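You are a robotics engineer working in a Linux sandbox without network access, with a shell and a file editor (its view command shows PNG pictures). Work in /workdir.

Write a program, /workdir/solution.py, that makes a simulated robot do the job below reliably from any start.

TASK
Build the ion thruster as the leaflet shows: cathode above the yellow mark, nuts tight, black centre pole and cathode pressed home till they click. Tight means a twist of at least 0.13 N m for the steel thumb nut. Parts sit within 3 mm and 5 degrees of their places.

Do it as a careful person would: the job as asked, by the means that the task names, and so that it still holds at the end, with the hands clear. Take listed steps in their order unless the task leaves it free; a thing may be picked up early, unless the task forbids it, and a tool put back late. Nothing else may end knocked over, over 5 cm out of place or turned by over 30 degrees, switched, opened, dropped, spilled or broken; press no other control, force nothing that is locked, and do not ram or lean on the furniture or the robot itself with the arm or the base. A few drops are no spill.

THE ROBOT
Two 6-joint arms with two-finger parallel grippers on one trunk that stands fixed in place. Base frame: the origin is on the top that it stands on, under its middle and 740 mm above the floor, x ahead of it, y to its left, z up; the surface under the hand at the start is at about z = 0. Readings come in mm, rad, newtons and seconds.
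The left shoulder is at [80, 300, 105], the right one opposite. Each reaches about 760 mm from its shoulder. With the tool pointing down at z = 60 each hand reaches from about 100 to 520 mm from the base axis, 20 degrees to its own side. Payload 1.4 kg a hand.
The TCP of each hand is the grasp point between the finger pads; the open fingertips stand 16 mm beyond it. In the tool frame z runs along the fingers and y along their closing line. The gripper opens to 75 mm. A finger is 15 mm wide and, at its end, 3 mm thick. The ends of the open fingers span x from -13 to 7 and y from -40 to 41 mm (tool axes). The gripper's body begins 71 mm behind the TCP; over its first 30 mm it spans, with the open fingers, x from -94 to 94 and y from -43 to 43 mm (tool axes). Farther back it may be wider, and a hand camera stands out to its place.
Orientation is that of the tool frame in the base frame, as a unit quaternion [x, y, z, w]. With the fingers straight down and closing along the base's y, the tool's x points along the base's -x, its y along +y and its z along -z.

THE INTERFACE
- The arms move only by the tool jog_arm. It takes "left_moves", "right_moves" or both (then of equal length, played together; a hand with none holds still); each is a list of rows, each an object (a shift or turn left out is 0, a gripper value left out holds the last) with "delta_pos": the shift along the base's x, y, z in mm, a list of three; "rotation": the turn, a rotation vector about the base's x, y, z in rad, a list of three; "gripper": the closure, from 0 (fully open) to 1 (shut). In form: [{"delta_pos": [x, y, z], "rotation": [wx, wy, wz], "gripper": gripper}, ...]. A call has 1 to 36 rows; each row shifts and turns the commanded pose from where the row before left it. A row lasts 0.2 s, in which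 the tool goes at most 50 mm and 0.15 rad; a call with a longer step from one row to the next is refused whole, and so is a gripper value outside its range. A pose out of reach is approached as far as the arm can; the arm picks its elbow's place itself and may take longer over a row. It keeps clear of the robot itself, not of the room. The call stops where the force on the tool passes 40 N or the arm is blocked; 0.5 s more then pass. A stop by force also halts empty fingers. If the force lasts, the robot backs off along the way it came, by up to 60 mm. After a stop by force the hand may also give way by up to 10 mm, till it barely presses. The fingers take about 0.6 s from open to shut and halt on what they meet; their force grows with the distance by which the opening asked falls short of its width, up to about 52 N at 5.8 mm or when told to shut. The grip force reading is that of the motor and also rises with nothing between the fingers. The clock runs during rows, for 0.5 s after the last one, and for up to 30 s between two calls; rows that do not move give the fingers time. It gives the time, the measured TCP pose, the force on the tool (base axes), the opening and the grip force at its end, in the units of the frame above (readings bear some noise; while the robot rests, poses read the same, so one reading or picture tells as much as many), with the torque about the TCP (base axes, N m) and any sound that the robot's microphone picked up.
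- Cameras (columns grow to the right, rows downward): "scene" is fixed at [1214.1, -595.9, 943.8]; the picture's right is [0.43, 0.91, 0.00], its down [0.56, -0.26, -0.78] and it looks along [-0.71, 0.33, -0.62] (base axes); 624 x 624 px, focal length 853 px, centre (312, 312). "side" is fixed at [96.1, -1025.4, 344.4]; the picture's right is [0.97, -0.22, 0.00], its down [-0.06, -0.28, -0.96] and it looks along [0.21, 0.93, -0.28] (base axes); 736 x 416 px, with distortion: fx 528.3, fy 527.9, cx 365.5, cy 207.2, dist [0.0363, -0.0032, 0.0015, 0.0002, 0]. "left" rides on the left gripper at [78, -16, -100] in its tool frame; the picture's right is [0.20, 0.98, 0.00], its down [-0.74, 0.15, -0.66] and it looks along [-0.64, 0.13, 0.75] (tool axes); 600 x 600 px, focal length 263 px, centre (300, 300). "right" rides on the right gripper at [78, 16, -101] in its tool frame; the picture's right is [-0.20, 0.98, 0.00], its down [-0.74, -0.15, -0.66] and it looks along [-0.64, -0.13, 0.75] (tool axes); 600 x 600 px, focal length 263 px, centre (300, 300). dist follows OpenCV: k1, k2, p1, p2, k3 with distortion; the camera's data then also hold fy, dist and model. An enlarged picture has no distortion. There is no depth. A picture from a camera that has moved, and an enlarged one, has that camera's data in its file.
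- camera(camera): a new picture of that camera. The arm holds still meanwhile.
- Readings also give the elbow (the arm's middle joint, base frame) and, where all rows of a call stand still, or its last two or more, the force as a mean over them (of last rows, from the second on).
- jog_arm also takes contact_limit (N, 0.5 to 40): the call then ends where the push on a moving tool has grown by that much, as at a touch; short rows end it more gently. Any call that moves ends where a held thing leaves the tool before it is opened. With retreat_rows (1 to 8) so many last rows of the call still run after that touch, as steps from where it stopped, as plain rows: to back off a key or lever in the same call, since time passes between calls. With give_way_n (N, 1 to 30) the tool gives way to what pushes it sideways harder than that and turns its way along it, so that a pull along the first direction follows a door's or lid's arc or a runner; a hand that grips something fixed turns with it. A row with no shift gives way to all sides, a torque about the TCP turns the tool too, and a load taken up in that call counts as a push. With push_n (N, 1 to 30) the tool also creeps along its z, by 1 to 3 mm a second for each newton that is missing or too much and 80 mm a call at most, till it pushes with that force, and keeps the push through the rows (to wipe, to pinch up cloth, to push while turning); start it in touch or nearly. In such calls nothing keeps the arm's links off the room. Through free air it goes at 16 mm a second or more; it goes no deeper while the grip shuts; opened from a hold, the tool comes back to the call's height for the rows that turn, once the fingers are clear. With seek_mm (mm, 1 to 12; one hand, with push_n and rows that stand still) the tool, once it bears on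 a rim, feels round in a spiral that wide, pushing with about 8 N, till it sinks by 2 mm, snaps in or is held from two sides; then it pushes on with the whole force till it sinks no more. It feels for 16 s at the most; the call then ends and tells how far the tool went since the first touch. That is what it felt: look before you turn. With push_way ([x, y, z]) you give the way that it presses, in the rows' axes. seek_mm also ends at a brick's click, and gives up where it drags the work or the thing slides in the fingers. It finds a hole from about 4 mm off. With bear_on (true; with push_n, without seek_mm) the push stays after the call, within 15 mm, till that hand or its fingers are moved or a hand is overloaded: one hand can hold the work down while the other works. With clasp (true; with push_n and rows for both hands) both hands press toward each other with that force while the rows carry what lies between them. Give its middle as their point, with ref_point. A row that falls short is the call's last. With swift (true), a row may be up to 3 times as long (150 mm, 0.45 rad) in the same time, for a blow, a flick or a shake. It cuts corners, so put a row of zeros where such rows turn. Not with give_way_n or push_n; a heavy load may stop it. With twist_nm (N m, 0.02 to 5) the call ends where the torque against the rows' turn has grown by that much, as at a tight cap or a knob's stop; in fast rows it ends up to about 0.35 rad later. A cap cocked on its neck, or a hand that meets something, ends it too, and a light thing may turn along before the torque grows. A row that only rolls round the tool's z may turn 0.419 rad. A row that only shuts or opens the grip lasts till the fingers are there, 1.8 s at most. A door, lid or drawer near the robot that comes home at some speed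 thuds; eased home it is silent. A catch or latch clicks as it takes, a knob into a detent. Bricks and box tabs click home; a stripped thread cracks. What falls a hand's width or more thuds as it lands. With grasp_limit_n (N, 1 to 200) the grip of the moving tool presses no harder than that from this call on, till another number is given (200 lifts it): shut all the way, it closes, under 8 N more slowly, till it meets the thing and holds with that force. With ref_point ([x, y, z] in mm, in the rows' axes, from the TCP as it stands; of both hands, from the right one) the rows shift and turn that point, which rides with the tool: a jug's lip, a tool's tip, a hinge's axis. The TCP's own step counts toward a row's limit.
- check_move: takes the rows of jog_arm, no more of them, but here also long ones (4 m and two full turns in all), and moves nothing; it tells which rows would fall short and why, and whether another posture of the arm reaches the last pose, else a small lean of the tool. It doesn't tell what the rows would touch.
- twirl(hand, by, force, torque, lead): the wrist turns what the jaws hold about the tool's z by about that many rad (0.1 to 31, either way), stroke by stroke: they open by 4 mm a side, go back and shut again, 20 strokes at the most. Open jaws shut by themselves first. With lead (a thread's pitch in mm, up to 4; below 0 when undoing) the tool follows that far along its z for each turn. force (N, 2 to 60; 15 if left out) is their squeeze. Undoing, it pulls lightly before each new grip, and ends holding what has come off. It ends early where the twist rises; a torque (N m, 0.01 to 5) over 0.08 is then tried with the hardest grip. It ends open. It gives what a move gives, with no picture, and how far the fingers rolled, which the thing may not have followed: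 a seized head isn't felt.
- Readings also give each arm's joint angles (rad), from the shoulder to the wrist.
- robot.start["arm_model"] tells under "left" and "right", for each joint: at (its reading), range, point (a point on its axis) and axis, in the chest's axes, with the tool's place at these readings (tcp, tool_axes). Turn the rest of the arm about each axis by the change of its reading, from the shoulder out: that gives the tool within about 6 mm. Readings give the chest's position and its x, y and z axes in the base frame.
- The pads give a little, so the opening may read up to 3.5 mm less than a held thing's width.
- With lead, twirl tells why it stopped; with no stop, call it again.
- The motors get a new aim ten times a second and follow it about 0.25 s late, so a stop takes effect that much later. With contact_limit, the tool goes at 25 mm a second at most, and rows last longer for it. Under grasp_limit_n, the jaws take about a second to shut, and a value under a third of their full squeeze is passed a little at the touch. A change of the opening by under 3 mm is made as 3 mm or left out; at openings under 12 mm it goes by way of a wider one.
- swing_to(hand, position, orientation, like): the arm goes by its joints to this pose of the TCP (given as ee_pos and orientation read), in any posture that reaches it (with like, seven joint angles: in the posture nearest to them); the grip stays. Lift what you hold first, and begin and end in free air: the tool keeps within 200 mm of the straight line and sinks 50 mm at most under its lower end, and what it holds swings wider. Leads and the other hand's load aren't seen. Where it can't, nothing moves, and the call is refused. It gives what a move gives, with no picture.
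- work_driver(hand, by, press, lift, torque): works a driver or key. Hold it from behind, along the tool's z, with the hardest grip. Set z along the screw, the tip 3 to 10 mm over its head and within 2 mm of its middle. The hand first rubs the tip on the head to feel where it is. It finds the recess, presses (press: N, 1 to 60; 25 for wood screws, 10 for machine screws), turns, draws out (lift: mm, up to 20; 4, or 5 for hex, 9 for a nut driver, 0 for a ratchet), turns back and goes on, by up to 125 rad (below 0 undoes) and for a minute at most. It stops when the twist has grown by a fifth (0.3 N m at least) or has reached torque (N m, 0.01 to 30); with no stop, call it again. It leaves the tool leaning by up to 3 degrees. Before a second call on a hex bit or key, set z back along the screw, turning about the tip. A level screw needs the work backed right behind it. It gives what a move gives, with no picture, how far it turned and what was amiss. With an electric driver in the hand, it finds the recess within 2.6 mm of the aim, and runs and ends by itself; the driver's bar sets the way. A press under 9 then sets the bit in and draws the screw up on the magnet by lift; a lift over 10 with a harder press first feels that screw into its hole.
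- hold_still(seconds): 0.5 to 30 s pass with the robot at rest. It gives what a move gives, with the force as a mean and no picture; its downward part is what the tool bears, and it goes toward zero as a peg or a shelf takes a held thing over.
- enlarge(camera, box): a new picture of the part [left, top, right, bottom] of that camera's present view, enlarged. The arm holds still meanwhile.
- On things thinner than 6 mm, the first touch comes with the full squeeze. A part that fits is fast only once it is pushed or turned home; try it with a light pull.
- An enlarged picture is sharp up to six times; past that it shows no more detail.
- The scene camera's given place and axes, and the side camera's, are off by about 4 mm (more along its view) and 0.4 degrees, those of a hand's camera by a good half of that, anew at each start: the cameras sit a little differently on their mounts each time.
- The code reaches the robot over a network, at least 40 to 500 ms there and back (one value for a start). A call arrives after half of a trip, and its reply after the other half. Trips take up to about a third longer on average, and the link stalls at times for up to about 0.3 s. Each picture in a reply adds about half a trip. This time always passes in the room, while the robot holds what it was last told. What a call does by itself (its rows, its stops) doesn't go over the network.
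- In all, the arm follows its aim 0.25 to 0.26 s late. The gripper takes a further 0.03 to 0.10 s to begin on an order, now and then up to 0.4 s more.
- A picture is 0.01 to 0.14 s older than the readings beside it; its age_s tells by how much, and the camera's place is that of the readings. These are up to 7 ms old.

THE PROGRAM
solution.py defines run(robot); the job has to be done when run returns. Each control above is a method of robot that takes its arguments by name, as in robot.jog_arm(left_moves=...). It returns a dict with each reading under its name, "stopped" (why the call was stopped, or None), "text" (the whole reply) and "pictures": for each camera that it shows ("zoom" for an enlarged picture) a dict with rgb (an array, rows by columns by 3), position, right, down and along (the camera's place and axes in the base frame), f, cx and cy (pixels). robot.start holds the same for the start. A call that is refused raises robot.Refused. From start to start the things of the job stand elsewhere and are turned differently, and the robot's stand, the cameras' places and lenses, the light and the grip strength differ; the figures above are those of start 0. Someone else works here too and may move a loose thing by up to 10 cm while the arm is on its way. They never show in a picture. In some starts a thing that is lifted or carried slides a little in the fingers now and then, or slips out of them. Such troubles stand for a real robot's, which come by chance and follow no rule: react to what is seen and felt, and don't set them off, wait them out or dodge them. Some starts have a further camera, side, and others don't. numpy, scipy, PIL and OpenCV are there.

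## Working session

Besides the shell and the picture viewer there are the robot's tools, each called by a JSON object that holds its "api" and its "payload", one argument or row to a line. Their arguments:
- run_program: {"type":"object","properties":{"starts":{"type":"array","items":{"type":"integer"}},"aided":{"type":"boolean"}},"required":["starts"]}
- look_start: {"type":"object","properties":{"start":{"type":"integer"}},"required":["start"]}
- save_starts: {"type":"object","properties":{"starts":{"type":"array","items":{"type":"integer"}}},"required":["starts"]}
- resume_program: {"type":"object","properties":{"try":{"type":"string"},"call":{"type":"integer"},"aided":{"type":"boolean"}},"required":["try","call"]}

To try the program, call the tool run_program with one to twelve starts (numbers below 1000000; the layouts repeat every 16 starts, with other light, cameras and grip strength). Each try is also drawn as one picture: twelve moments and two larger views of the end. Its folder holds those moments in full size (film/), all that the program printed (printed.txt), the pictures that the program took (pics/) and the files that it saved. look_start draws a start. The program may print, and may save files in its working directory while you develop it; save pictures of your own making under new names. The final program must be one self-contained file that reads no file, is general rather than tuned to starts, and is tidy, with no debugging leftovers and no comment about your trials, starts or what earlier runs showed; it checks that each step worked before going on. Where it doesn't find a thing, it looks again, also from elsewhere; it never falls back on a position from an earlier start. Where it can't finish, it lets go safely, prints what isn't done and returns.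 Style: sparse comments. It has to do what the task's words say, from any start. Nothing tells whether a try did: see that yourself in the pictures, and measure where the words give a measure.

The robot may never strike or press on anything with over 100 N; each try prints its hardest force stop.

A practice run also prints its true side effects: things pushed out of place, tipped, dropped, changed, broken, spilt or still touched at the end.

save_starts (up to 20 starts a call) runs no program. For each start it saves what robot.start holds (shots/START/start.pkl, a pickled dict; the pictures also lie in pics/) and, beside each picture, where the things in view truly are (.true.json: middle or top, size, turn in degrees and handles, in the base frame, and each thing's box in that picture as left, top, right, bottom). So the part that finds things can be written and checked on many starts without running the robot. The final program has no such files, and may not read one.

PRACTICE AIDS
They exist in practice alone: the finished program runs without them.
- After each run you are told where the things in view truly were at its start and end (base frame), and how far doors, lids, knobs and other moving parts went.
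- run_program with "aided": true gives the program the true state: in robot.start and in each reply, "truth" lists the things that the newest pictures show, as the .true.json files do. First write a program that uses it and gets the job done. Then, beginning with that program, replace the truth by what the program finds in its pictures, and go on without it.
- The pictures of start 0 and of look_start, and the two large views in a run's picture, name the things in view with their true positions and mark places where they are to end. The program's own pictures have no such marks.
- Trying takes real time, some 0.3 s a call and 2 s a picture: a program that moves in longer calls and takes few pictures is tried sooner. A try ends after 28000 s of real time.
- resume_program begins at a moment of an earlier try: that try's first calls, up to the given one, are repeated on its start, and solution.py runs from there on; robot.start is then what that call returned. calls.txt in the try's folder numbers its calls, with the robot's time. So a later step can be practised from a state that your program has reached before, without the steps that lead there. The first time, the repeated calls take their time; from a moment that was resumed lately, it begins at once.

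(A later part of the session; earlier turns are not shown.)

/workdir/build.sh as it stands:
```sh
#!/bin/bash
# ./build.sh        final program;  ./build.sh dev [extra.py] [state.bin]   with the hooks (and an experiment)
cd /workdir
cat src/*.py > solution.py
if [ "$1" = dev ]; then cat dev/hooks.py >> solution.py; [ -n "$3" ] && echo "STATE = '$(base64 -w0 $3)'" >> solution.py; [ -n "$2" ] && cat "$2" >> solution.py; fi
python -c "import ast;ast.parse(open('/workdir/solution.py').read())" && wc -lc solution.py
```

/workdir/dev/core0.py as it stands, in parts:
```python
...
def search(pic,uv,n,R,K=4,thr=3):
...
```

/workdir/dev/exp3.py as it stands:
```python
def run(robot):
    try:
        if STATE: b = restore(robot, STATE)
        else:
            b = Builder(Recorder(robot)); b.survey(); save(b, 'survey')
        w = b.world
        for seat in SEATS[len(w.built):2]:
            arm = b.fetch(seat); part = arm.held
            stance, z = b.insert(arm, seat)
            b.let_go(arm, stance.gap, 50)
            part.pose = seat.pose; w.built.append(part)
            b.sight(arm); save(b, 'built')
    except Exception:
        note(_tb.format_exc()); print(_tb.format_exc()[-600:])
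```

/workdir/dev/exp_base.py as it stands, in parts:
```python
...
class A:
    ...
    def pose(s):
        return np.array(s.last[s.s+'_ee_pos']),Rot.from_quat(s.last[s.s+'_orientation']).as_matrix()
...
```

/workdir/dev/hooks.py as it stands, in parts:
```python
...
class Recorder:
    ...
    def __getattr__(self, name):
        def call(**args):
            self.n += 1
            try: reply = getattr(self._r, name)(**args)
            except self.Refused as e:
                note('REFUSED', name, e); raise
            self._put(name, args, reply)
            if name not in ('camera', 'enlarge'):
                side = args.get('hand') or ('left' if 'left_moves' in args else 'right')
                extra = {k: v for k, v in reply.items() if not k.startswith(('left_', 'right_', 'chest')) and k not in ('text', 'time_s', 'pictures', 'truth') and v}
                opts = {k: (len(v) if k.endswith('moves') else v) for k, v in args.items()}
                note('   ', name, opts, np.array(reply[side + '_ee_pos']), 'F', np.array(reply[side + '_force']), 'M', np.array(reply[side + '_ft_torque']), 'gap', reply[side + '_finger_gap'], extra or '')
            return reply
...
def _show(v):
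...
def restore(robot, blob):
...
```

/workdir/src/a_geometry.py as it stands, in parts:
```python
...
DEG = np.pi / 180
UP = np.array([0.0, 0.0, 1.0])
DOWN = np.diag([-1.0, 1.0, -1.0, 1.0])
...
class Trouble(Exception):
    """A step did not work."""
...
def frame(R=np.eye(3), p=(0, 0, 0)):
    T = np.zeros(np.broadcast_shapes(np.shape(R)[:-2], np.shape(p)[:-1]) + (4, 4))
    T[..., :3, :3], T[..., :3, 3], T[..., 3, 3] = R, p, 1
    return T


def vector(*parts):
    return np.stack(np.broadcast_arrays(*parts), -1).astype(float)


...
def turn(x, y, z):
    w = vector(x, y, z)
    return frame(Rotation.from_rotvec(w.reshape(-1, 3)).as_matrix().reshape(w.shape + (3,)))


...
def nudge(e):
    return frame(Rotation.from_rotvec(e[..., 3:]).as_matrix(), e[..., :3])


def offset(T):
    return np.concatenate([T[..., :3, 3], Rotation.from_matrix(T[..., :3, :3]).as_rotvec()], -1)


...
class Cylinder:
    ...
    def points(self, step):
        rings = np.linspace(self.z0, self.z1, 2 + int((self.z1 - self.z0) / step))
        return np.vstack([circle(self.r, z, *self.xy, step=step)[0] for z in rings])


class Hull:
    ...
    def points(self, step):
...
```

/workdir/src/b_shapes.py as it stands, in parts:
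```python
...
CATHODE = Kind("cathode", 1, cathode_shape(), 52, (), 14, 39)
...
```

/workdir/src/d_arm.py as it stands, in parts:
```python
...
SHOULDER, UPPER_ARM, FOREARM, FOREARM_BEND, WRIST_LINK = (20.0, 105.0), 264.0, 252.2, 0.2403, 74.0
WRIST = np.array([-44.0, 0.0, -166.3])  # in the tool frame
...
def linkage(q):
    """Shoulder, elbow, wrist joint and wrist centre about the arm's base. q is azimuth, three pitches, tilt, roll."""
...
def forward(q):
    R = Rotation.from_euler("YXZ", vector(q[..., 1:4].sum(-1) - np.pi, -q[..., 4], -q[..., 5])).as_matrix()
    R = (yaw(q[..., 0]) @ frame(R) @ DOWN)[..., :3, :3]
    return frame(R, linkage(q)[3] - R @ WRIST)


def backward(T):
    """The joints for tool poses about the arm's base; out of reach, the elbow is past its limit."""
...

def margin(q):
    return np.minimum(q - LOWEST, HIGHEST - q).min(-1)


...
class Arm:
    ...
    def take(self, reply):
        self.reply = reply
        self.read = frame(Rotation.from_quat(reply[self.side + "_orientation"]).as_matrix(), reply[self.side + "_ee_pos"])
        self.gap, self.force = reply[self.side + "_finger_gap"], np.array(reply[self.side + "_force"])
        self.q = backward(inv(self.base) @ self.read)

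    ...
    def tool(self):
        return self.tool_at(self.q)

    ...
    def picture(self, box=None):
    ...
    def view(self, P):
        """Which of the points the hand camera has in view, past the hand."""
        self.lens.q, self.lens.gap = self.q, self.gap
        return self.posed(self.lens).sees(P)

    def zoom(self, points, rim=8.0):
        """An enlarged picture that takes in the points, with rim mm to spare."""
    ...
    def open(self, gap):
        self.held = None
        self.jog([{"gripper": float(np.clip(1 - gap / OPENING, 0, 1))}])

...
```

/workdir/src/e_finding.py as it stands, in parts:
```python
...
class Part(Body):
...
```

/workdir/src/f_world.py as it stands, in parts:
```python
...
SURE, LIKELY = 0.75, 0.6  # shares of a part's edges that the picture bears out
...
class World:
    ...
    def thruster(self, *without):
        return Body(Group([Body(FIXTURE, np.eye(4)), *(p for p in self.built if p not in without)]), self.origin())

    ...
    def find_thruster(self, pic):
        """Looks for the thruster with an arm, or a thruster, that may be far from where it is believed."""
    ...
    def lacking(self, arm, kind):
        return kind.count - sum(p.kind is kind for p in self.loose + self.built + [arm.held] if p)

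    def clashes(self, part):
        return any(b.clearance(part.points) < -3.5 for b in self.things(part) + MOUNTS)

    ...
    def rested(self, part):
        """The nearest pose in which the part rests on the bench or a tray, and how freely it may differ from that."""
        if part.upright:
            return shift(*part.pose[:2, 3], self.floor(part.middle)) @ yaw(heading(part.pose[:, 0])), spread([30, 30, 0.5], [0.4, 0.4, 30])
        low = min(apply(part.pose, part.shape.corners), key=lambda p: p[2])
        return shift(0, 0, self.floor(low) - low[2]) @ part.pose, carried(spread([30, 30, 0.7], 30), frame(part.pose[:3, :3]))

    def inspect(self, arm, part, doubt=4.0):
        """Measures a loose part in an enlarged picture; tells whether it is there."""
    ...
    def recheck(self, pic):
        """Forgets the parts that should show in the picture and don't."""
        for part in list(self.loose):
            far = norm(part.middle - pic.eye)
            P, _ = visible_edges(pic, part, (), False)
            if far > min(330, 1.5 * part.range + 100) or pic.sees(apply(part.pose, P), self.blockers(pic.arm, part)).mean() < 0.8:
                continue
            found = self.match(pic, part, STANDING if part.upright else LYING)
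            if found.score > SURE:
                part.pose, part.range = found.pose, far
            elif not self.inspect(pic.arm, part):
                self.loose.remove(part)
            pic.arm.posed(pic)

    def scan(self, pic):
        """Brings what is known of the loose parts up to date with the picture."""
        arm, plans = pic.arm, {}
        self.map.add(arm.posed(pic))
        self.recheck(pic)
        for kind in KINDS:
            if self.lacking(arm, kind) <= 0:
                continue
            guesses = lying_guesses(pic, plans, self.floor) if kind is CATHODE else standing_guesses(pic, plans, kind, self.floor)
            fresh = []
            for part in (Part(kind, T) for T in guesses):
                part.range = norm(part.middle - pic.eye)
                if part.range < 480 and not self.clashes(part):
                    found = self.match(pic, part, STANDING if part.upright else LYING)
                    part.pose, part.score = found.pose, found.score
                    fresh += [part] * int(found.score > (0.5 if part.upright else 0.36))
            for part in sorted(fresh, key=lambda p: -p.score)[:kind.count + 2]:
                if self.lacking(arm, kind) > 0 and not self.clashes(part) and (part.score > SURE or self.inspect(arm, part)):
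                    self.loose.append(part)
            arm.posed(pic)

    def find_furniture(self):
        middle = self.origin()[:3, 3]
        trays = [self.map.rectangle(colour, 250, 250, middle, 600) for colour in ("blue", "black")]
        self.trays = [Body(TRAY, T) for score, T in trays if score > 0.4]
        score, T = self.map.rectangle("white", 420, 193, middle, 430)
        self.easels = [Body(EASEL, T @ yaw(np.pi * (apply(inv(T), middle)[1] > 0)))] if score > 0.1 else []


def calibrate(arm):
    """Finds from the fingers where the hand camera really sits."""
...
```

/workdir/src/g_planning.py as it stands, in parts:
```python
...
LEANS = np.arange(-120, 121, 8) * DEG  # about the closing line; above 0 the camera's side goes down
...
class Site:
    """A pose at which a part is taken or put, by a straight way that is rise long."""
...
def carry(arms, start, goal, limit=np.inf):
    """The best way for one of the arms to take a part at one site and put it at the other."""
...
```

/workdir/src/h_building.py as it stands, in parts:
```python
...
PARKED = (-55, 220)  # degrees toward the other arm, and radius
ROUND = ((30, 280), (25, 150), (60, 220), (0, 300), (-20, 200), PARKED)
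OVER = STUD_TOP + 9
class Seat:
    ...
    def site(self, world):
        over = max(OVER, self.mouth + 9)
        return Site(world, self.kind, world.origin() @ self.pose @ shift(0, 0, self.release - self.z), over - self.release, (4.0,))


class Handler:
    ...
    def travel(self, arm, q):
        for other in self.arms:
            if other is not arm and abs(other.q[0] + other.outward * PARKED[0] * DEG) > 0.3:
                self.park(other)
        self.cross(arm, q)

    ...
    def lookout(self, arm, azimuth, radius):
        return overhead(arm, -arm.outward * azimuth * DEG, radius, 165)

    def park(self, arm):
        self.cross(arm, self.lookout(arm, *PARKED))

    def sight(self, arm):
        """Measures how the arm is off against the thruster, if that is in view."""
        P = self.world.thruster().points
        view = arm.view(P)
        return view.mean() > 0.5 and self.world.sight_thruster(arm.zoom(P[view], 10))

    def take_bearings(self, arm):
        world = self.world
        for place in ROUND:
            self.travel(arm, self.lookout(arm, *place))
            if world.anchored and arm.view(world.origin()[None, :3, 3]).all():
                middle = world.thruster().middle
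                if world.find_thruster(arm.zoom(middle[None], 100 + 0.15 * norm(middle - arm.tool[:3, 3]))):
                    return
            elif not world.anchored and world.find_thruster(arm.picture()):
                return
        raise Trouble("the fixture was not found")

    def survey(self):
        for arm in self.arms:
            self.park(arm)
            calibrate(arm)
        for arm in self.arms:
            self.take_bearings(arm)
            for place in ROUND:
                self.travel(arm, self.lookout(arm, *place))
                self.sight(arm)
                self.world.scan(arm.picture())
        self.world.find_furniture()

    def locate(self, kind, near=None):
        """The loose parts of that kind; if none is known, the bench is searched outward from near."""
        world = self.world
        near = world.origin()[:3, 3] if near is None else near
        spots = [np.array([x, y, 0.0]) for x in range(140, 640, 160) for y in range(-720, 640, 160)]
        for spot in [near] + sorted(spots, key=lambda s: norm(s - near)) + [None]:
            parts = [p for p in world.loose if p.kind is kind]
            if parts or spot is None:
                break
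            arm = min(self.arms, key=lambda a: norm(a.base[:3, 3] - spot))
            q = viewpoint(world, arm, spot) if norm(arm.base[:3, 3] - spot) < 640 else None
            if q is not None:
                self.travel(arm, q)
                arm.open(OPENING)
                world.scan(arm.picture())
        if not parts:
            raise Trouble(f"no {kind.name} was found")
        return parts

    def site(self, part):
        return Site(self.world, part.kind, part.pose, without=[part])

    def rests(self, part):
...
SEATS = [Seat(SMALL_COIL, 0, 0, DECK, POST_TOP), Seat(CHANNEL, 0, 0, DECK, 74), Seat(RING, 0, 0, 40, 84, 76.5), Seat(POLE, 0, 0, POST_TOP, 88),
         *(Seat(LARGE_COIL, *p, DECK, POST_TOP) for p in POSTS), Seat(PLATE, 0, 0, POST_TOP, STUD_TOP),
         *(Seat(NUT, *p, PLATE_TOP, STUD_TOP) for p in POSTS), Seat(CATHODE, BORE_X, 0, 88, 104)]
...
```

View /workdir/pics/a.png

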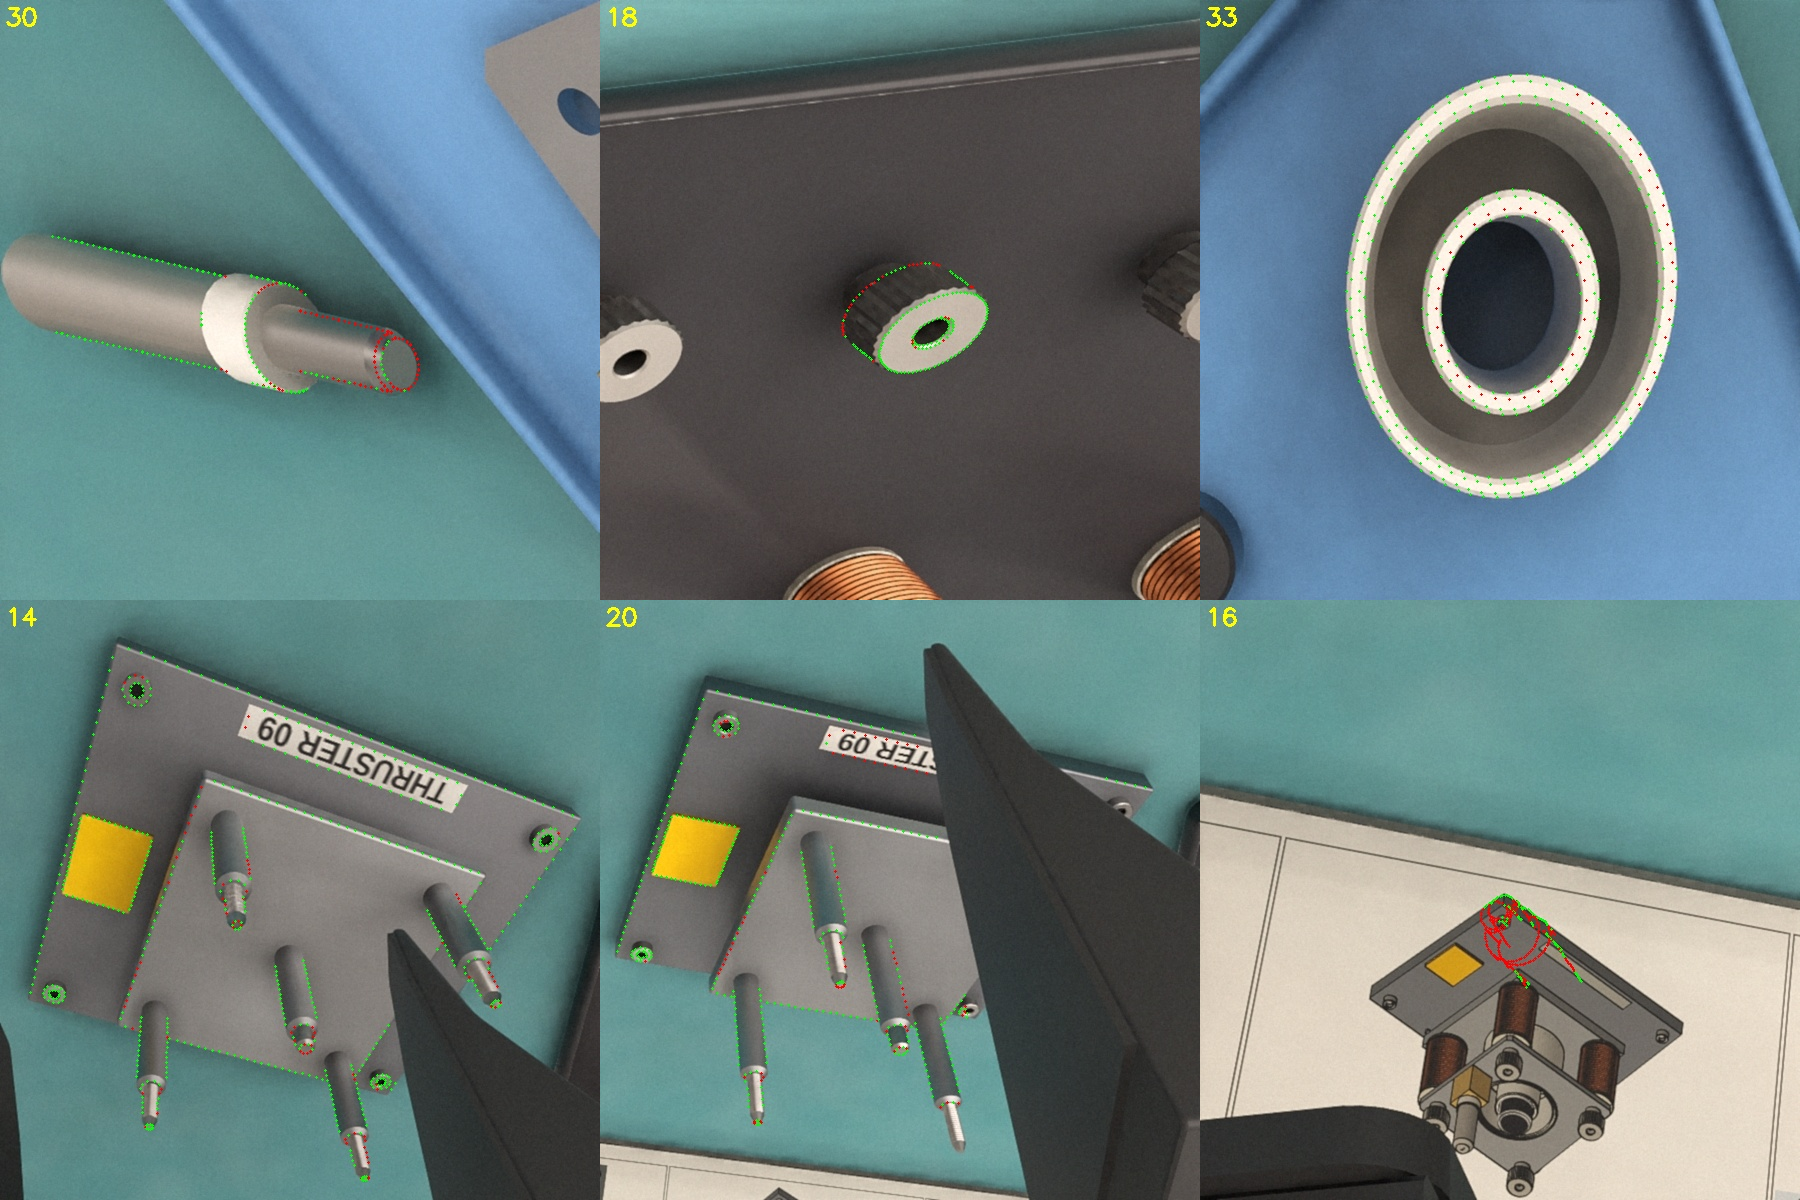

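```bash
cd /workdir; cat > dev/ed.py <<'E'
def sub(path, old, new):
    path='/workdir/src/'+path if '/' not in path else path
    s=open(path).read(); assert s.count(old)==1,(path,old,s.count(old)); open(path,'w').write(s.replace(old,new))
def between(path, a, b, new):
    path='/workdir/src/'+path if '/' not in path else path
    s=open(path).read(); i=s.index(a); j=s.index(b,i+1) if b else len(s); open(path,'w').write(s[:i]+new+s[j:])
E
cd dev; python - <<'E'
from ed import *
between('a_geometry.py','def turn(','def nudge(','''def about(axis, a):
    T, i, j = frame(p=vector(0, 0, 0 * a)), (axis + 1) % 3, (axis + 2) % 3
    T[..., i, i] = T[..., j, j] = np.cos(a)
    T[..., j, i], T[..., i, j] = np.sin(a), -np.sin(a)
    return T


def roll(a):
    return about(0, a)


def pitch(a):
    return about(1, a)


def yaw(a):
    return about(2, a)


''')
between('d_arm.py','def forward(','def backward(','''def forward(q):
    R = (yaw(q[..., 0]) @ pitch(q[..., 1:4].sum(-1) - np.pi) @ roll(-q[..., 4]) @ yaw(-q[..., 5]) @ DOWN)[..., :3, :3]
    return frame(R, linkage(q)[3] - R @ WRIST)


''')
import re,glob
for f in glob.glob('../src/*.py'):
    for i,l in enumerate(open(f)):
        if re.search(r'\b(turn\(|pitch\b|roll\b)',l): print(f,i+1,l.rstrip())
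E
```

```text
../src/h_building.py 106         lying = shift(0, 0, 7.4) @ turn(0, 92 * DEG, 0) @ shift(0, 0, -CATHODE.grip)
../src/f_world.py 60         for pitch, roll in product((-5, 0, 5), (-4, 0, 4)) if self.anchored else ():
../src/f_world.py 61             T = pic.tool @ turn(0, pitch * DEG, roll * DEG) @ inv(pic.tool) @ self.origin()
../src/g_planning.py 39     motor = joints[3] + 60 * (yaw(postures[:, 0]) @ turn(0, postures[:, 1:4].sum(1) - np.pi, 0))[:, :3, 0]
../src/g_planning.py 113     grips = sides[:, None] @ shift(0, 0, kind.grip) @ turn(0, -LEANS, 0) @ DOWN @ shift(0, 0, -PAD)
../src/g_planning.py 144     return arm.joints(arm.base @ yaw(azimuth) @ shift(radius, 0, height) @ turn(0, -lean, 0) @ DOWN)
../src/a_geometry.py 50 def roll(a):
../src/a_geometry.py 54 def pitch(a):
../src/d_arm.py 16     """Shoulder, elbow, wrist joint and wrist centre about the arm's base. q is azimuth, three pitches, tilt, roll."""
../src/d_arm.py 20     for length, pitch in zip((UPPER_ARM, FOREARM, WRIST_LINK), pitches):
../src/d_arm.py 21         points.append(points[-1] + length * (np.sin(pitch) * out + np.cos(pitch) * UP))
../src/d_arm.py 26     R = (yaw(q[..., 0]) @ pitch(q[..., 1:4].sum(-1) - np.pi) @ roll(-q[..., 4]) @ yaw(-q[..., 5]) @ DOWN)[..., :3, :3]
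../src/d_arm.py 35     pitch = np.pi + np.arctan2(M[..., 0, 2], M[..., 2, 2])
../src/d_arm.py 36     r = norm(centre[..., :2], axis=-1) - SHOULDER[0] - WRIST_LINK * np.sin(pitch)
../src/d_arm.py 37     z = centre[..., 2] - SHOULDER[1] - WRIST_LINK * np.cos(pitch)
../src/d_arm.py 41     return vector(azimuth, shoulder, elbow, pitch - shoulder - bend - FOREARM_BEND, np.arcsin(M[..., 1, 2].clip(-1, 1)),
../src/e_finding.py 36         for roll, pitch in product(np.arange(-6, 7, 3) * DEG, np.arange(-8, 9, 2) * DEG):
../src/e_finding.py 37             pic.pose = pic.tool @ turn(roll, pitch, 0) @ inv(pic.tool) @ pose
../src/e_finding.py 135         poses = shift(*spot) @ yaw(np.arange(0, 360, 10) * DEG) @ turn(0, 92 * DEG, 0) @ shift(0, 0, -19)
```

```bash
cd /workdir/dev; python - <<'E'
from ed import *
sub('h_building.py','turn(0, 92 * DEG, 0)','pitch(92 * DEG)')
sub('f_world.py','for pitch, roll in product((-5','for nod, twist in product((-5')
sub('f_world.py','turn(0, pitch * DEG, roll * DEG)','pitch(nod * DEG) @ yaw(twist * DEG)')
sub('g_planning.py','turn(0, postures[:, 1:4].sum(1) - np.pi, 0)','pitch(postures[:, 1:4].sum(1) - np.pi)')
sub('g_planning.py','turn(0, -LEANS, 0)','pitch(-LEANS)')
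sub('g_planning.py','turn(0, -lean, 0)','pitch(-lean)')
sub('d_arm.py','''    for length, pitch in zip((UPPER_ARM, FOREARM, WRIST_LINK), pitches):
        points.append(points[-1] + length * (np.sin(pitch) * out + np.cos(pitch) * UP))''','''    for length, a in zip((UPPER_ARM, FOREARM, WRIST_LINK), pitches):
        points.append(points[-1] + length * (np.sin(a) * out + np.cos(a) * UP))''')
s=open('../src/d_arm.py').read();i=s.index('def backward');j=s.index('def margin');s=s[:i]+s[i:j].replace('pitch','hand')+s[j:];open('../src/d_arm.py','w').write(s)
sub('e_finding.py','for roll, pitch in product','for cant, nod in product')
sub('e_finding.py','turn(roll, pitch, 0)','roll(cant) @ pitch(nod)')
sub('e_finding.py','turn(0, 92 * DEG, 0)','pitch(92 * DEG)')
sub('f_world.py','''            if self.lacking(arm, kind) <= 0:
                continue
''','''            if sum(p.kind is kind for p in self.built) == kind.count or kind is CATHODE and self.lacking(arm, kind) <= 0:
                continue
''')
sub('f_world.py','''                if self.lacking(arm, kind) > 0 and not self.clashes(part) and (part.score > SURE or self.inspect(arm, part)):
                    self.loose.append(part)
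''','''                if not self.clashes(part) and (part.score > SURE or self.lacking(arm, kind) > 0 and self.inspect(arm, part)):
                    self.loose.append(part)
            while self.lacking(arm, kind) < 0:
                self.loose.remove(max((p for p in self.loose if p.kind is kind), key=lambda p: p.range))
''')
between('h_building.py','    def take_bearings','    def locate','''    def take_bearings(self, arm):
        """Finds the thruster with this arm's camera and learns from three sights of it how the arm is off."""
        world, sights = self.world, 0
        for place in ROUND:
            self.travel(arm, self.lookout(arm, *place))
            middle = world.thruster().middle
            if sights:
                sights += self.sight(arm)
            elif not world.anchored:
                sights += world.find_thruster(arm.picture())
            elif arm.view(middle[None]).all():
                sights += world.find_thruster(arm.zoom(middle[None], 100 + 0.15 * norm(middle - arm.tool[:3, 3])))
            if sights == 3:
                break
        if not sights:
            raise Trouble("the fixture was not found")

    def survey(self):
        for arm in self.arms:
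            self.park(arm)
            calibrate(arm)
        for arm in self.arms:
            self.take_bearings(arm)
            for place in sorted(ROUND, reverse=True):
                self.travel(arm, self.lookout(arm, *place))
                self.sight(arm)
                self.world.scan(arm.picture())
        self.world.find_furniture()

''')
sub('h_building.py','ROUND = ((30, 280), (25, 150), (60, 220), (0, 300), (-20, 200), PARKED)','ROUND = ((30, 280), (0, 300), (25, 150), (60, 220), (-20, 200), PARKED)')
E
cat > off.py <<'E'
# offline tools: restore a saved state
from lib import *
import os
_c=os.getcwd();os.makedirs('/tmp/off',exist_ok=True);os.chdir('/tmp/off')
exec(open('/workdir/dev/hooks.py').read())
os.chdir(_c)
def note(*a):
    if VERB: print(*a)
VERB=False
class Dummy:
    start={'pictures':{}};Refused=Exception
def state(path):
    c=os.getcwd();p=sorted(glob.glob('/workdir/runs/'+path),key=lambda p:int(p.split('/')[-1].split('_')[1]))[-1];os.chdir('/tmp/off');b=restore(Dummy(),_b64.b64encode(open(p,'rb').read()));os.chdir(c);return b
E
python - <<'E'
from off import *
import off
b=state('010_start0/state*');w=b.world
print([off._show(p) for p in w.loose],[t.pose[:2,3] for t in w.trays+w.easels])
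for seat in SEATS:
    for p in [p for p in w.loose if p.kind is seat.kind][:1]:
        t=time.time();g=seat.site(w);o=carry(b.arms,b.site(p),g);print(seat.kind.name,round(time.time()-t,1),o and (o.arm.side,round(o.cost,2),round(o.take.cost,2),round(o.put.cost,2),offset(o.grip@inv(DOWN))[4]/DEG,o.take.above,o.put.above,o.take.gap))
        w.loose.remove(p)
    w.built.append(Part(seat.kind,seat.pose))
E
```

```text
['anode ring@[ 332. -300.    7.]', 'large coil@[369. 103.  21.]', 'small coil@[333. 170.  16.]', 'thumb nut@[301.  65.  10.]', 'thumb nut@[277. 110.   8.]', 'pole plate@[ 323. -424.   14.]', 'ceramic channel@[ 195. -318.   25.]', 'centre pole@[ 198. -399.    7.]', 'thumb nut@[276. 111.  11.]', 'thumb nut@[297.  65.   7.]', 'cathode@[ 302. -543.    4.]', 'cathode holder@[ 205. -468.    8.]', 'large coil@[381. 240.  21.]', 'large coil@[299. 237.  21.]', 'large coil@[419. 168.  23.]'] [array([ 272., -384.]), array([336., 168.]), array([660., -64.])]
small coil 0.1 ('left', np.float64(0.65), np.float64(0.0), np.float64(0.0), np.float64(-24.0), array([-0.44, -0.06,  2.12,  0.69, -0.02, -0.07]), array([-0.94,  0.73,  0.75,  1.25, -0.02, -0.07]), 37.0)
ceramic channel 2.6 ('right', np.float64(0.44), np.float64(0.02), np.float64(0.28), np.float64(7.999999999999998), array([-0.4 , -0.3 ,  2.26,  1.27, -0.05,  0.49]), array([ 0.81,  0.16,  1.52,  1.37,  0.13, -1.8 ]), 70.0)
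anode ring 2.6 ('right', np.float64(0.9), np.float64(0.31), np.float64(0.59), np.float64(0.0), array([-0.03,  0.15,  1.94,  1.01,  0.01,  0.17]), array([ 0.5 ,  0.33,  1.39,  1.37, -0.  ,  1.03]), 63.0)
centre pole 1.6 ('right', np.float64(0.53), np.float64(0.39), np.float64(0.15), np.float64(0.0), array([-0.82, -0.26,  2.32,  1.04,  0.02,  0.6 ]), array([ 0.5 ,  0.33,  1.4 ,  1.36, -0.  ,  1.03]), 37.0)
large coil 0.2 ('right', np.float64(0.41), np.float64(0.0), np.float64(0.06), np.float64(-16.0), array([0.93, 0.86, 0.76, 1.17, 0.  , 0.09]), array([0.47, 0.22, 1.45, 1.19, 0.16, 0.64]), 42.0)
large coil 0.3 ('left', np.float64(1.2), np.float64(0.0), np.float64(0.19), np.float64(-32.0), array([-0.18, -0.1 ,  2.18,  0.52,  0.01,  0.01]), array([-0.74,  0.64,  0.93,  1.18,  0.42,  0.73]), 42.0)
large coil 0.1 ('left', np.float64(0.36), np.float64(0.0), np.float64(0.0), np.float64(-16.0), array([-0.25, -0.15,  2.15,  0.89, -0.02, -0.06]), array([-0.96,  0.64,  0.87,  1.37, -0.01, -0.09]), 42.0)
large coil 0.3 ('right', np.float64(1.02), np.float64(0.0), np.float64(0.0), np.float64(-32.0), array([0.93, 0.96, 0.66, 0.91, 0.01, 0.09]), array([ 0.58, -0.32,  2.03,  0.82,  0.01,  0.06]), 42.0)
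pole plate 0.1 ('right', np.float64(0.08), np.float64(0.02), np.float64(0.06), np.float64(0.0), array([-0.49,  0.28,  1.76,  1.05,  0.01, -0.56]), array([ 0.45,  0.32,  1.41,  1.36, -0.  ,  0.46]), 31.0)
thumb nut 0.2 ('right', np.float64(0.25), np.float64(0.11), np.float64(0.0), np.float64(-7.999999999999998), array([1.  , 0.66, 1.17, 1.11, 0.04, 0.32]), array([0.46, 0.34, 1.37, 1.24, 0.01, 0.11]), 32.0)
thumb nut 1.0 ('right', np.float64(0.73), np.float64(0.6), np.float64(0.0), np.float64(-7.999999999999998), array([ 1.11,  0.84,  0.88,  1.25, -0.05, -0.25]), array([0.63, 0.51, 1.12, 1.32, 0.01, 0.12]), 32.0)
thumb nut 0.1 ('right', np.float64(0.16), np.float64(0.02), np.float64(0.0), np.float64(-7.999999999999998), array([1.1 , 0.82, 0.91, 1.22, 0.  , 0.08]), array([ 0.77,  0.26,  1.48,  1.22, -0.  ,  0.08]), 32.0)
thumb nut 1.5 ('right', np.float64(0.74), np.float64(0.72), np.float64(0.02), np.float64(0.0), array([ 0.98,  0.84,  0.9 ,  1.35, -0.01,  0.31]), array([ 0.5 ,  0.19,  1.58,  1.32, -0.  ,  0.51]), 32.0)
cathode 0.0 None
```

```bash
cd /workdir/dev; python - <<'E'
from ed import *
sub('h_building.py','''        return Site(self.world, part.kind, part.pose, without=[part])
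''','''        rest = self.world.rested(part)[0]
        return Site(self.world, part.kind, rest if part.pose[2, 3] < rest[2, 3] + 4 else part.pose, without=[part])
''')
sub('f_world.py','''            if found.score > SURE:
                part.pose, part.range = found.pose, far
            elif not self.inspect(pic.arm, part):
                self.loose.remove(part)
''','''            if found.score > SURE:
                part.pose, part.range = found.pose, far
            there = found.score > SURE or self.inspect(pic.arm, part)
            if not there or any(p is not part and p.kind is part.kind and norm(p.middle - part.middle) < 12 for p in self.loose):
                self.loose.remove(part)
''')
E
python - <<'E'
from off import *
import off
b=state('010_start0/state*');w=b.world
for seat in SEATS:
    for p in [p for p in w.loose if p.kind is seat.kind][:1]:
        t=time.time();g=seat.site(w);o=carry(b.arms,b.site(p),g);print(seat.kind.name,round(time.time()-t,1),o and (o.arm.side,*np.round([o.cost,o.take.cost,o.put.cost,offset(o.grip@inv(DOWN))[4]/DEG],2).tolist(),o.take.above,o.put.above,o.take.gap))
        w.loose.remove(p)
    w.built.append(Part(seat.kind,seat.pose))
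E
cd ..; ./build.sh dev dev/exp3.py
```

```text
small coil 0.1 ('right', 0.65, 0.0, 0.0, -24.0, array([ 1.06,  0.89,  0.74,  1.03, -0.  ,  0.05]), array([0.62, 0.01, 1.73, 0.94, 0.02, 0.1 ]), 37.0)
ceramic channel 2.6 ('right', 0.44, 0.02, 0.28, 8.0, array([-0.41, -0.31,  2.25,  1.27, -0.05,  0.49]), array([ 0.81,  0.16,  1.52,  1.37,  0.13, -1.8 ]), 70.0)
anode ring 0.9 ('right', 0.59, 0.0, 0.59, 0.0, array([-0.01,  0.15,  1.91,  1.03,  0.  ,  0.02]), array([ 0.5 ,  0.33,  1.39,  1.37, -0.  ,  1.03]), 63.0)
centre pole 0.6 ('right', 0.17, 0.02, 0.15, 0.0, array([-0.82, -0.27,  2.31,  1.05,  0.02,  0.6 ]), array([ 0.5 ,  0.33,  1.4 ,  1.36, -0.  ,  1.03]), 37.0)
large coil 0.2 ('right', 0.41, 0.0, 0.06, -16.0, array([0.93, 0.89, 0.71, 1.21, 0.01, 0.09]), array([0.47, 0.22, 1.45, 1.19, 0.16, 0.64]), 42.0)
large coil 0.3 ('left', 1.2, 0.0, 0.19, -32.0, array([-0.17, -0.11,  2.18,  0.53,  0.01,  0.01]), array([-0.74,  0.64,  0.93,  1.18,  0.42,  0.73]), 42.0)
large coil 0.1 ('left', 0.35, 0.0, 0.0, -16.0, array([-0.24, -0.17,  2.15,  0.89, -0.  , -0.06]), array([-0.96,  0.64,  0.87,  1.37, -0.01, -0.09]), 42.0)
large coil 0.3 ('right', 1.02, 0.0, 0.0, -32.0, array([0.94, 0.97, 0.62, 0.94, 0.02, 0.09]), array([ 0.58, -0.32,  2.03,  0.82,  0.01,  0.06]), 42.0)
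pole plate 0.1 ('right', 0.08, 0.02, 0.06, 0.0, array([-0.49,  0.28,  1.75,  1.06,  0.01, -0.56]), array([ 0.45,  0.32,  1.41,  1.36, -0.  ,  0.46]), 31.0)
thumb nut 0.2 ('right', 0.25, 0.11, 0.0, -8.0, array([0.99, 0.66, 1.17, 1.12, 0.03, 0.32]), array([0.46, 0.34, 1.37, 1.24, 0.01, 0.11]), 32.0)
thumb nut 0.1 ('right', 0.14, 0.0, 0.0, -8.0, array([ 1.1 ,  0.82,  0.9 ,  1.22, -0.  ,  0.08]), array([0.63, 0.51, 1.12, 1.32, 0.01, 0.12]), 32.0)
thumb nut 0.1 ('right', 0.14, 0.0, 0.0, -8.0, array([ 1.1 ,  0.82,  0.9 ,  1.23, -0.  ,  0.08]), array([ 0.77,  0.26,  1.48,  1.22, -0.  ,  0.08]), 32.0)
thumb nut 0.2 ('right', 0.04, 0.03, 0.02, 0.0, array([ 0.96,  0.8 ,  0.95,  1.33, -0.01,  0.63]), array([ 0.5 ,  0.19,  1.58,  1.32, -0.  ,  0.51]), 32.0)
cathode 0.3 ('right', 1.59, 0.48, 0.18, -88.0, array([-0.98,  0.39,  1.65,  1.08, -0.01,  1.07]), array([ 1.06, -0.41,  2.75, -0.69,  1.22,  0.17]), 28.0)
 1636 76410 solution.py
```

{"api": "run_program", "payload": {
  "starts": [0]
}}

```text
start 0: the program ran to its end; ended at 153 s after 76 calls; force stops 0; side effects: none; picture: runs/011_start0/film.png
truly, at the start (base frame, mm): small coil middle [337.0, 168.0, 23.0], turned -63.0 degrees; ceramic channel middle [196.0, -317.0, 28.0], turned -86.0 degrees; anode ring middle [332.0, -302.0, 13.0], turned -86.0 degrees; large coil middle [303.0, 235.0, 26.0], turned -63.0 degrees; large coil middle [371.0, 101.0, 26.0], turned -63.0 degrees; large coil middle [386.0, 237.0, 26.0], turned -63.0 degrees; large coil middle [422.0, 166.0, 26.0], turned -63.0 degrees; pole plate middle [322.0, -426.0, 16.0], turned -86.0 degrees; steel thumb nut middle [232.0, 203.0, 12.0], turned -63.0 degrees; steel thumb nut middle [256.0, 156.0, 12.0], turned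 -63.0 degrees; steel thumb nut middle [279.0, 110.0, 12.0], turned -63.0 degrees; steel thumb nut middle [302.0, 63.0, 12.0], turned -63.0 degrees; centre pole middle [198.0, -399.0, 12.0], turned -86.0 degrees; hollow cathode middle [299.0, -542.0, 8.0], turned -25.0 degrees; black kit tray middle [337.0, 168.0, 6.0], turned -63.0 degrees; blue kit tray middle [269.0, -384.0, 6.0], turned -86.0 degrees
truly, at the end (base frame, mm): small coil middle [307.0, 165.0, 23.0], turned -64.0 degrees; ceramic channel middle [196.0, -317.0, 28.0], turned -86.0 degrees; anode ring middle [332.0, -302.0, 13.0], turned -86.0 degrees; large coil middle [303.0, 235.0, 26.0], turned -63.0 degrees; large coil middle [371.0, 101.0, 26.0], turned -63.0 degrees; large coil middle [386.0, 237.0, 26.0], turned -63.0 degrees; large coil middle [422.0, 166.0, 26.0], turned -63.0 degrees; pole plate middle [322.0, -426.0, 16.0], turned -86.0 degrees; steel thumb nut middle [232.0, 203.0, 12.0], turned -63.0 degrees; steel thumb nut middle [256.0, 156.0, 12.0], turned -63.0 degrees; steel thumb nut middle [279.0, 110.0, 12.0], turned -63.0 degrees; steel thumb nut middle [302.0, 63.0, 12.0], turned -63.0 degrees; centre pole middle [198.0, -399.0, 12.0], turned -86.0 degrees; hollow cathode middle [299.0, -542.0, 8.0], turned -25.0 degrees; black kit tray middle [337.0, 168.0, 6.0], turned -63.0 degrees; leaflet middle [668.0, -69.0, 133.0], turned -89.0 degrees
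ack (most recent call last):
  File "solution.py", line 1630, in run
    arm = b.fetch(seat); part = arm.held
  File "solution.py", line 1584, in g
    try: r = f(self, *a, **k)
             ~^^^^^^^^^^^^^^^
  File "solution.py", line 1464, in fetch
    self.grasp(arm, part, way.grip, way.take)
    ~~~~~~~~~~^^^^^^^^^^^^^^^^^^^^^^^^^^^^^^^
  File "solution.py", line 1584, in g
    try: r = f(self, *a, **k)
             ~^^^^^^^^^^^^^^^
  File "solution.py", line 1399, in grasp
    raise Trouble(f"the {part.kind.name} is not where it was")
<run_path>.Trouble: the small coil is not where it was
```

```bash
cd /workdir; sed -i "s/'truth') and v}/'truth') and v and 'allow' not in k}/" dev/hooks.py; cat > dev/dbg.sh <<'E'
#!/bin/bash
# dbg.sh run from to
f=$(ls -d /workdir/runs/$1*|head -1)/debug.txt
awk -v a=${2:-0} -v b=${3:-99999} '/^\[[0-9]+ /{n=substr($1,2)+0} n>=a&&n<=b' $f | sed -E 's/ \{"(left|right) joints allow[^}]*\}//; s/_moves//; s/jog_arm //; s/ +/ /g; s/\[ /[/g; s/ \]/]/g; s/'"'"'//g' | cut -c1-${4:-250}
E
chmod +x dev/dbg.sh; dev/dbg.sh 011 11 | grep -v '{[lr]' | grep -v 'match cathode 0.[0-3]'; dev/dbg.sh 011 66 | grep '{[lr]'
```

```text
[12 12s] find_thruster .
[12 13s] fit sight_thruster measure thruster 0.79/665 [0.03 -0.05 0.31 -0.04 -0.03 0.01] at [349.2 -106.2 0.3] f=263
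[12 13s] find_thruster -> True
[14 15s] fit sight_thruster measure thruster 0.91/461 [1.16 2.45 -3.46 -0.4 -0.74 -0.08] at [351.7 -107.3 -3.5] f=658
[16 17s] fit sight_thruster measure thruster 0.83/395 [-1.21 -1.05 -1.01 -0.17 0.06 0.14] at [345.2 -103.8 -1.] f=951
[18 20s] fit sight_thruster measure thruster 0.82/482 [-1.26 0.71 0.03 -0.09 0.17 -0.05] at [347.7 -104.1 0.] f=814
[19 24s] scan 4.2s + [anode ring@[330. -301. 11.] 0.88, large coil@[371. 101. 22.] 0.92, thumb nut@[302. 64. 8.] 0.84, thumb nut@[256. 157. 8.] 0.78, thumb nut@[275. 103. 14.] 0.78] - []
[21 28s] fit sight_thruster measure thruster 0.87/674 [0.3 0.75 0.48 0.06 0.01 -0.17] at [347.2 -105.4 0.5] f=745
[23 35s] scan 6.6s + [] - []
[25 37s] fit sight_thruster measure thruster 0.83/398 [1.16 -0.05 -0.22 -0.04 0.04 -0.1] at [346.6 -106.4 -0.2] f=951
[27 39s] fit inspect match ceramic channel 0.82/451 [-0.15 0.06 0.28 -0.06 -0.15 0.] at [196.3 -316.6 1.9] f=1273
[27 43s] scan 4.9s + [pole plate@[323. -426. 13.] 0.96, ceramic channel@[196. -317. 25.] 0.82, cathode holder@[204. -469. 10.] 0.87, thumb nut@[301. 64. 8.] 0.77, centre pole@[199. -401. 5.] 0.81] - []
[29 46s] fit sight_thruster measure thruster 0.93/411 [0.45 -0.07 -0.35 -0.12 -0.17 -0.03] at [346.3 -105.4 -0.4] f=680
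[31 53s] fit inspect match cathode 0.56/198 [-0.42 0.14 -11.99 2.02 -4.67 -0.01] at [307.5 -509.2 17.7] f=1579
[31 53s] fit inspect match cathode 0.51/186 [-4.89 -1.7 -8.14 -1.33 3.06 -0.01] at [304.3 -513.8 20.3] f=1579
[32 54s] fit inspect match cathode 0.59/201 [-3.13 -0.79 -9.33 -1.38 3.28 -0.01] at [308.6 -513.8 12.4] f=1579
[32 54s] fit inspect match cathode 0.55/199 [-3.16 -0.83 -9.36 -1.46 3.37 -0.01] at [308.6 -513.8 12.4] f=1579
[33 55s] scan 8.7s + [anode ring@[331. -302. 7.] 0.90] - [anode ring@[331. -302. 6.]]
[35 58s] fit recheck match ceramic channel 0.65/396 [-0.72 0.09 0.88 -0.05 -0.02 -0.] at [195.6 -316.5 2.8] f=263
[36 58s] fit inspect match ceramic channel 0.88/396 [-0.81 -0.12 0.12 -0.1 0.01 -0.] at [195.5 -316.7 2.] f=999
[36 62s] scan 4.9s + [anode ring@[332. -301. 8.] 0.93, cathode holder@[203. -469. 8.] 0.85, centre pole@[197. -399. 9.] 0.79] - [cathode holder@[203. -470. 8.], centre pole@[198. -400. 6.], anode ring@[333. -301. 7.]]
[39 73s] scan 6.7s + [cathode holder@[203. -467. 9.] 0.95] - [cathode holder@[203. -467. 8.]]
[39 73s] take_bearings left
[41 76s] find_thruster .
[41 78s] fit sight_thruster measure thruster 0.94/327 [-0.12 0.08 0.22 -0.02 0.01 -0.03] at [347.9 -104. 0.2] f=617
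[41 78s] find_thruster -> True
[46 84s] fit sight_thruster measure thruster 0.81/297 [3.32 -0.62 2.62 -0.32 -0.52 -0.14] at [347.3 -107.4 2.6] f=1128
[50 91s] fit sight_thruster measure thruster 0.78/317 [0.63 -0.51 1.01 0.02 -0.1 -0.11] at [346.7 -104.1 1.] f=1144
[51 96s] scan 3.8s + [large coil@[304. 236. 22.] 0.89, large coil@[423. 167. 21.] 0.81, large coil@[387. 239. 22.] 0.81, small coil@[338. 169. 19.] 0.78, thumb nut@[256. 157. 9.] 0.86, thumb nut@[233. 204. 7.] 0.82] - [thumb nut@[302. 64. 8.], thumb 
[53 99s] fit sight_thruster measure thruster 0.89/340 [0.54 -1.66 -0.17 -0.09 0.09 -0.08] at [345.5 -104. -0.2] f=849
[55 107s] scan 7.2s + [thumb nut@[256. 156. 8.] 0.96, thumb nut@[232. 203. 9.] 0.95] - [thumb nut@[257. 157. 8.], thumb nut@[256. 156. 9.]]
[57 114s] scan 4.4s + [thumb nut@[254. 158. 8.] 0.97] - [thumb nut@[255. 158. 7.]]
[59 118s] fit recheck match small coil 0.74/240 [-1.18 0.51 0.74 0.59 -0.04 0.] at [335.4 168.2 2.1] f=263
[60 119s] fit inspect match small coil 0.86/242 [-0.44 0.16 0.22 0.32 -1.06 -0.] at [336.1 167.9 1.6] f=1579
[63 128s] scan 10.4s + [] - []
[66 137s] scan 6.5s + [] - []
[69 145s] scan 5.7s + [] - []
[69 146s] SAVED 69 survey
[69 146s] fetch seat small coil[0. 0. 36.]
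[69 146s] locate small coil
[69 146s] locate -> [small coil@[334. 170. 18.]]
[69 146s] plan small coil@[334. 170. 18.] site[347. -104. 36.]
[69 146s] plan -> opt(cost=0.65 arm=right above=[1.06 0.89 0.73 1.05 -0.01 0.04] part=small coil@[334. 170. 18.] goal=site[347. -104. 36.])
[72 157s] scan 4.3s + [thumb nut@[235. 204. 13.] 0.83] - [thumb nut@[254. 158. 8.]]
[72 157s] grasp right small coil@[340. 172. 20.] [-4.9 0. 38. 0. 156. 0.] opt(cost=0.00 above=[1.05 0.93 0.65 1.08 -0.01 0.03] gap=37.00)
[76 161s] fit inspect match small coil 0.08/237 [-1.45 3.22 3.67 -0.87 0.4 0.] at [337. 172.4 7.7] f=1385
[76 162s] fit inspect match small coil 0.10/238 [-5.51 3.45 -3.11 0.05 -13.69 -0.02] at [334.8 169. 0.9] f=1385
[76 162s] grasp TROUBLE the small coil is not where it was
[76 162s] fetch TROUBLE the small coil is not where it was
[76 162s] Traceback (most recent call last):
 File "solution.py", line 1630, in run
 arm = b.fetch(seat); part = arm.held
 File "solution.py", line 1584, in g
 try: r = f(self, *a, **k)
 ~^^^^^^^^^^^^^^^
 File "solution.py", line 1464, in fetch
 self.grasp(arm, part, way.grip, way.take)
 ~~~~~~~~~~^^^^^^^^^^^^^^^^^^^^^^^^^^^^^^^
 File "solution.py", line 1584, in g
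 try: r = f(self, *a, **k)
 ~^^^^^^^^^^^^^^^
 File "solution.py", line 1399, in grasp
 raise Trouble(f"the {part.kind.name} is not where it was")
<run_path>.Trouble: the small coil is not where it was

[67 138s] {left: 9} [188.2 479.8 168.] F [0.5 0.9 0.9] M [0.01 0.01 0.] gap 75.1
[70 151s] {right: 36} [368.9 125.2 149.4] F [2. 1.7 1.2] M [-0.02 0.04 0.01] gap 75.1
[71 152s] {right: 3} [322.8 172. 150.8] F [-1.5 -3.3 -1.5] M [0.01 0.01 0.03] gap 75.1
[73 159s] {right: 4} [329.8 176. 150.1] F [-1.5 -2.1 -0.8] M [0.01 -0.02 -0.01] gap 75.1
[74 160s] {right: 1} [330.8 176.4 150.3] F [-0.8 -2.3 -1.4] M [0.02 -0.02 -0.01] gap 37.1
[75 161s] {right: 2} [328.7 178.2 82.9] F [1.1 0.7 0.5] M [-0.03 0. 0.04] gap 37.1
```

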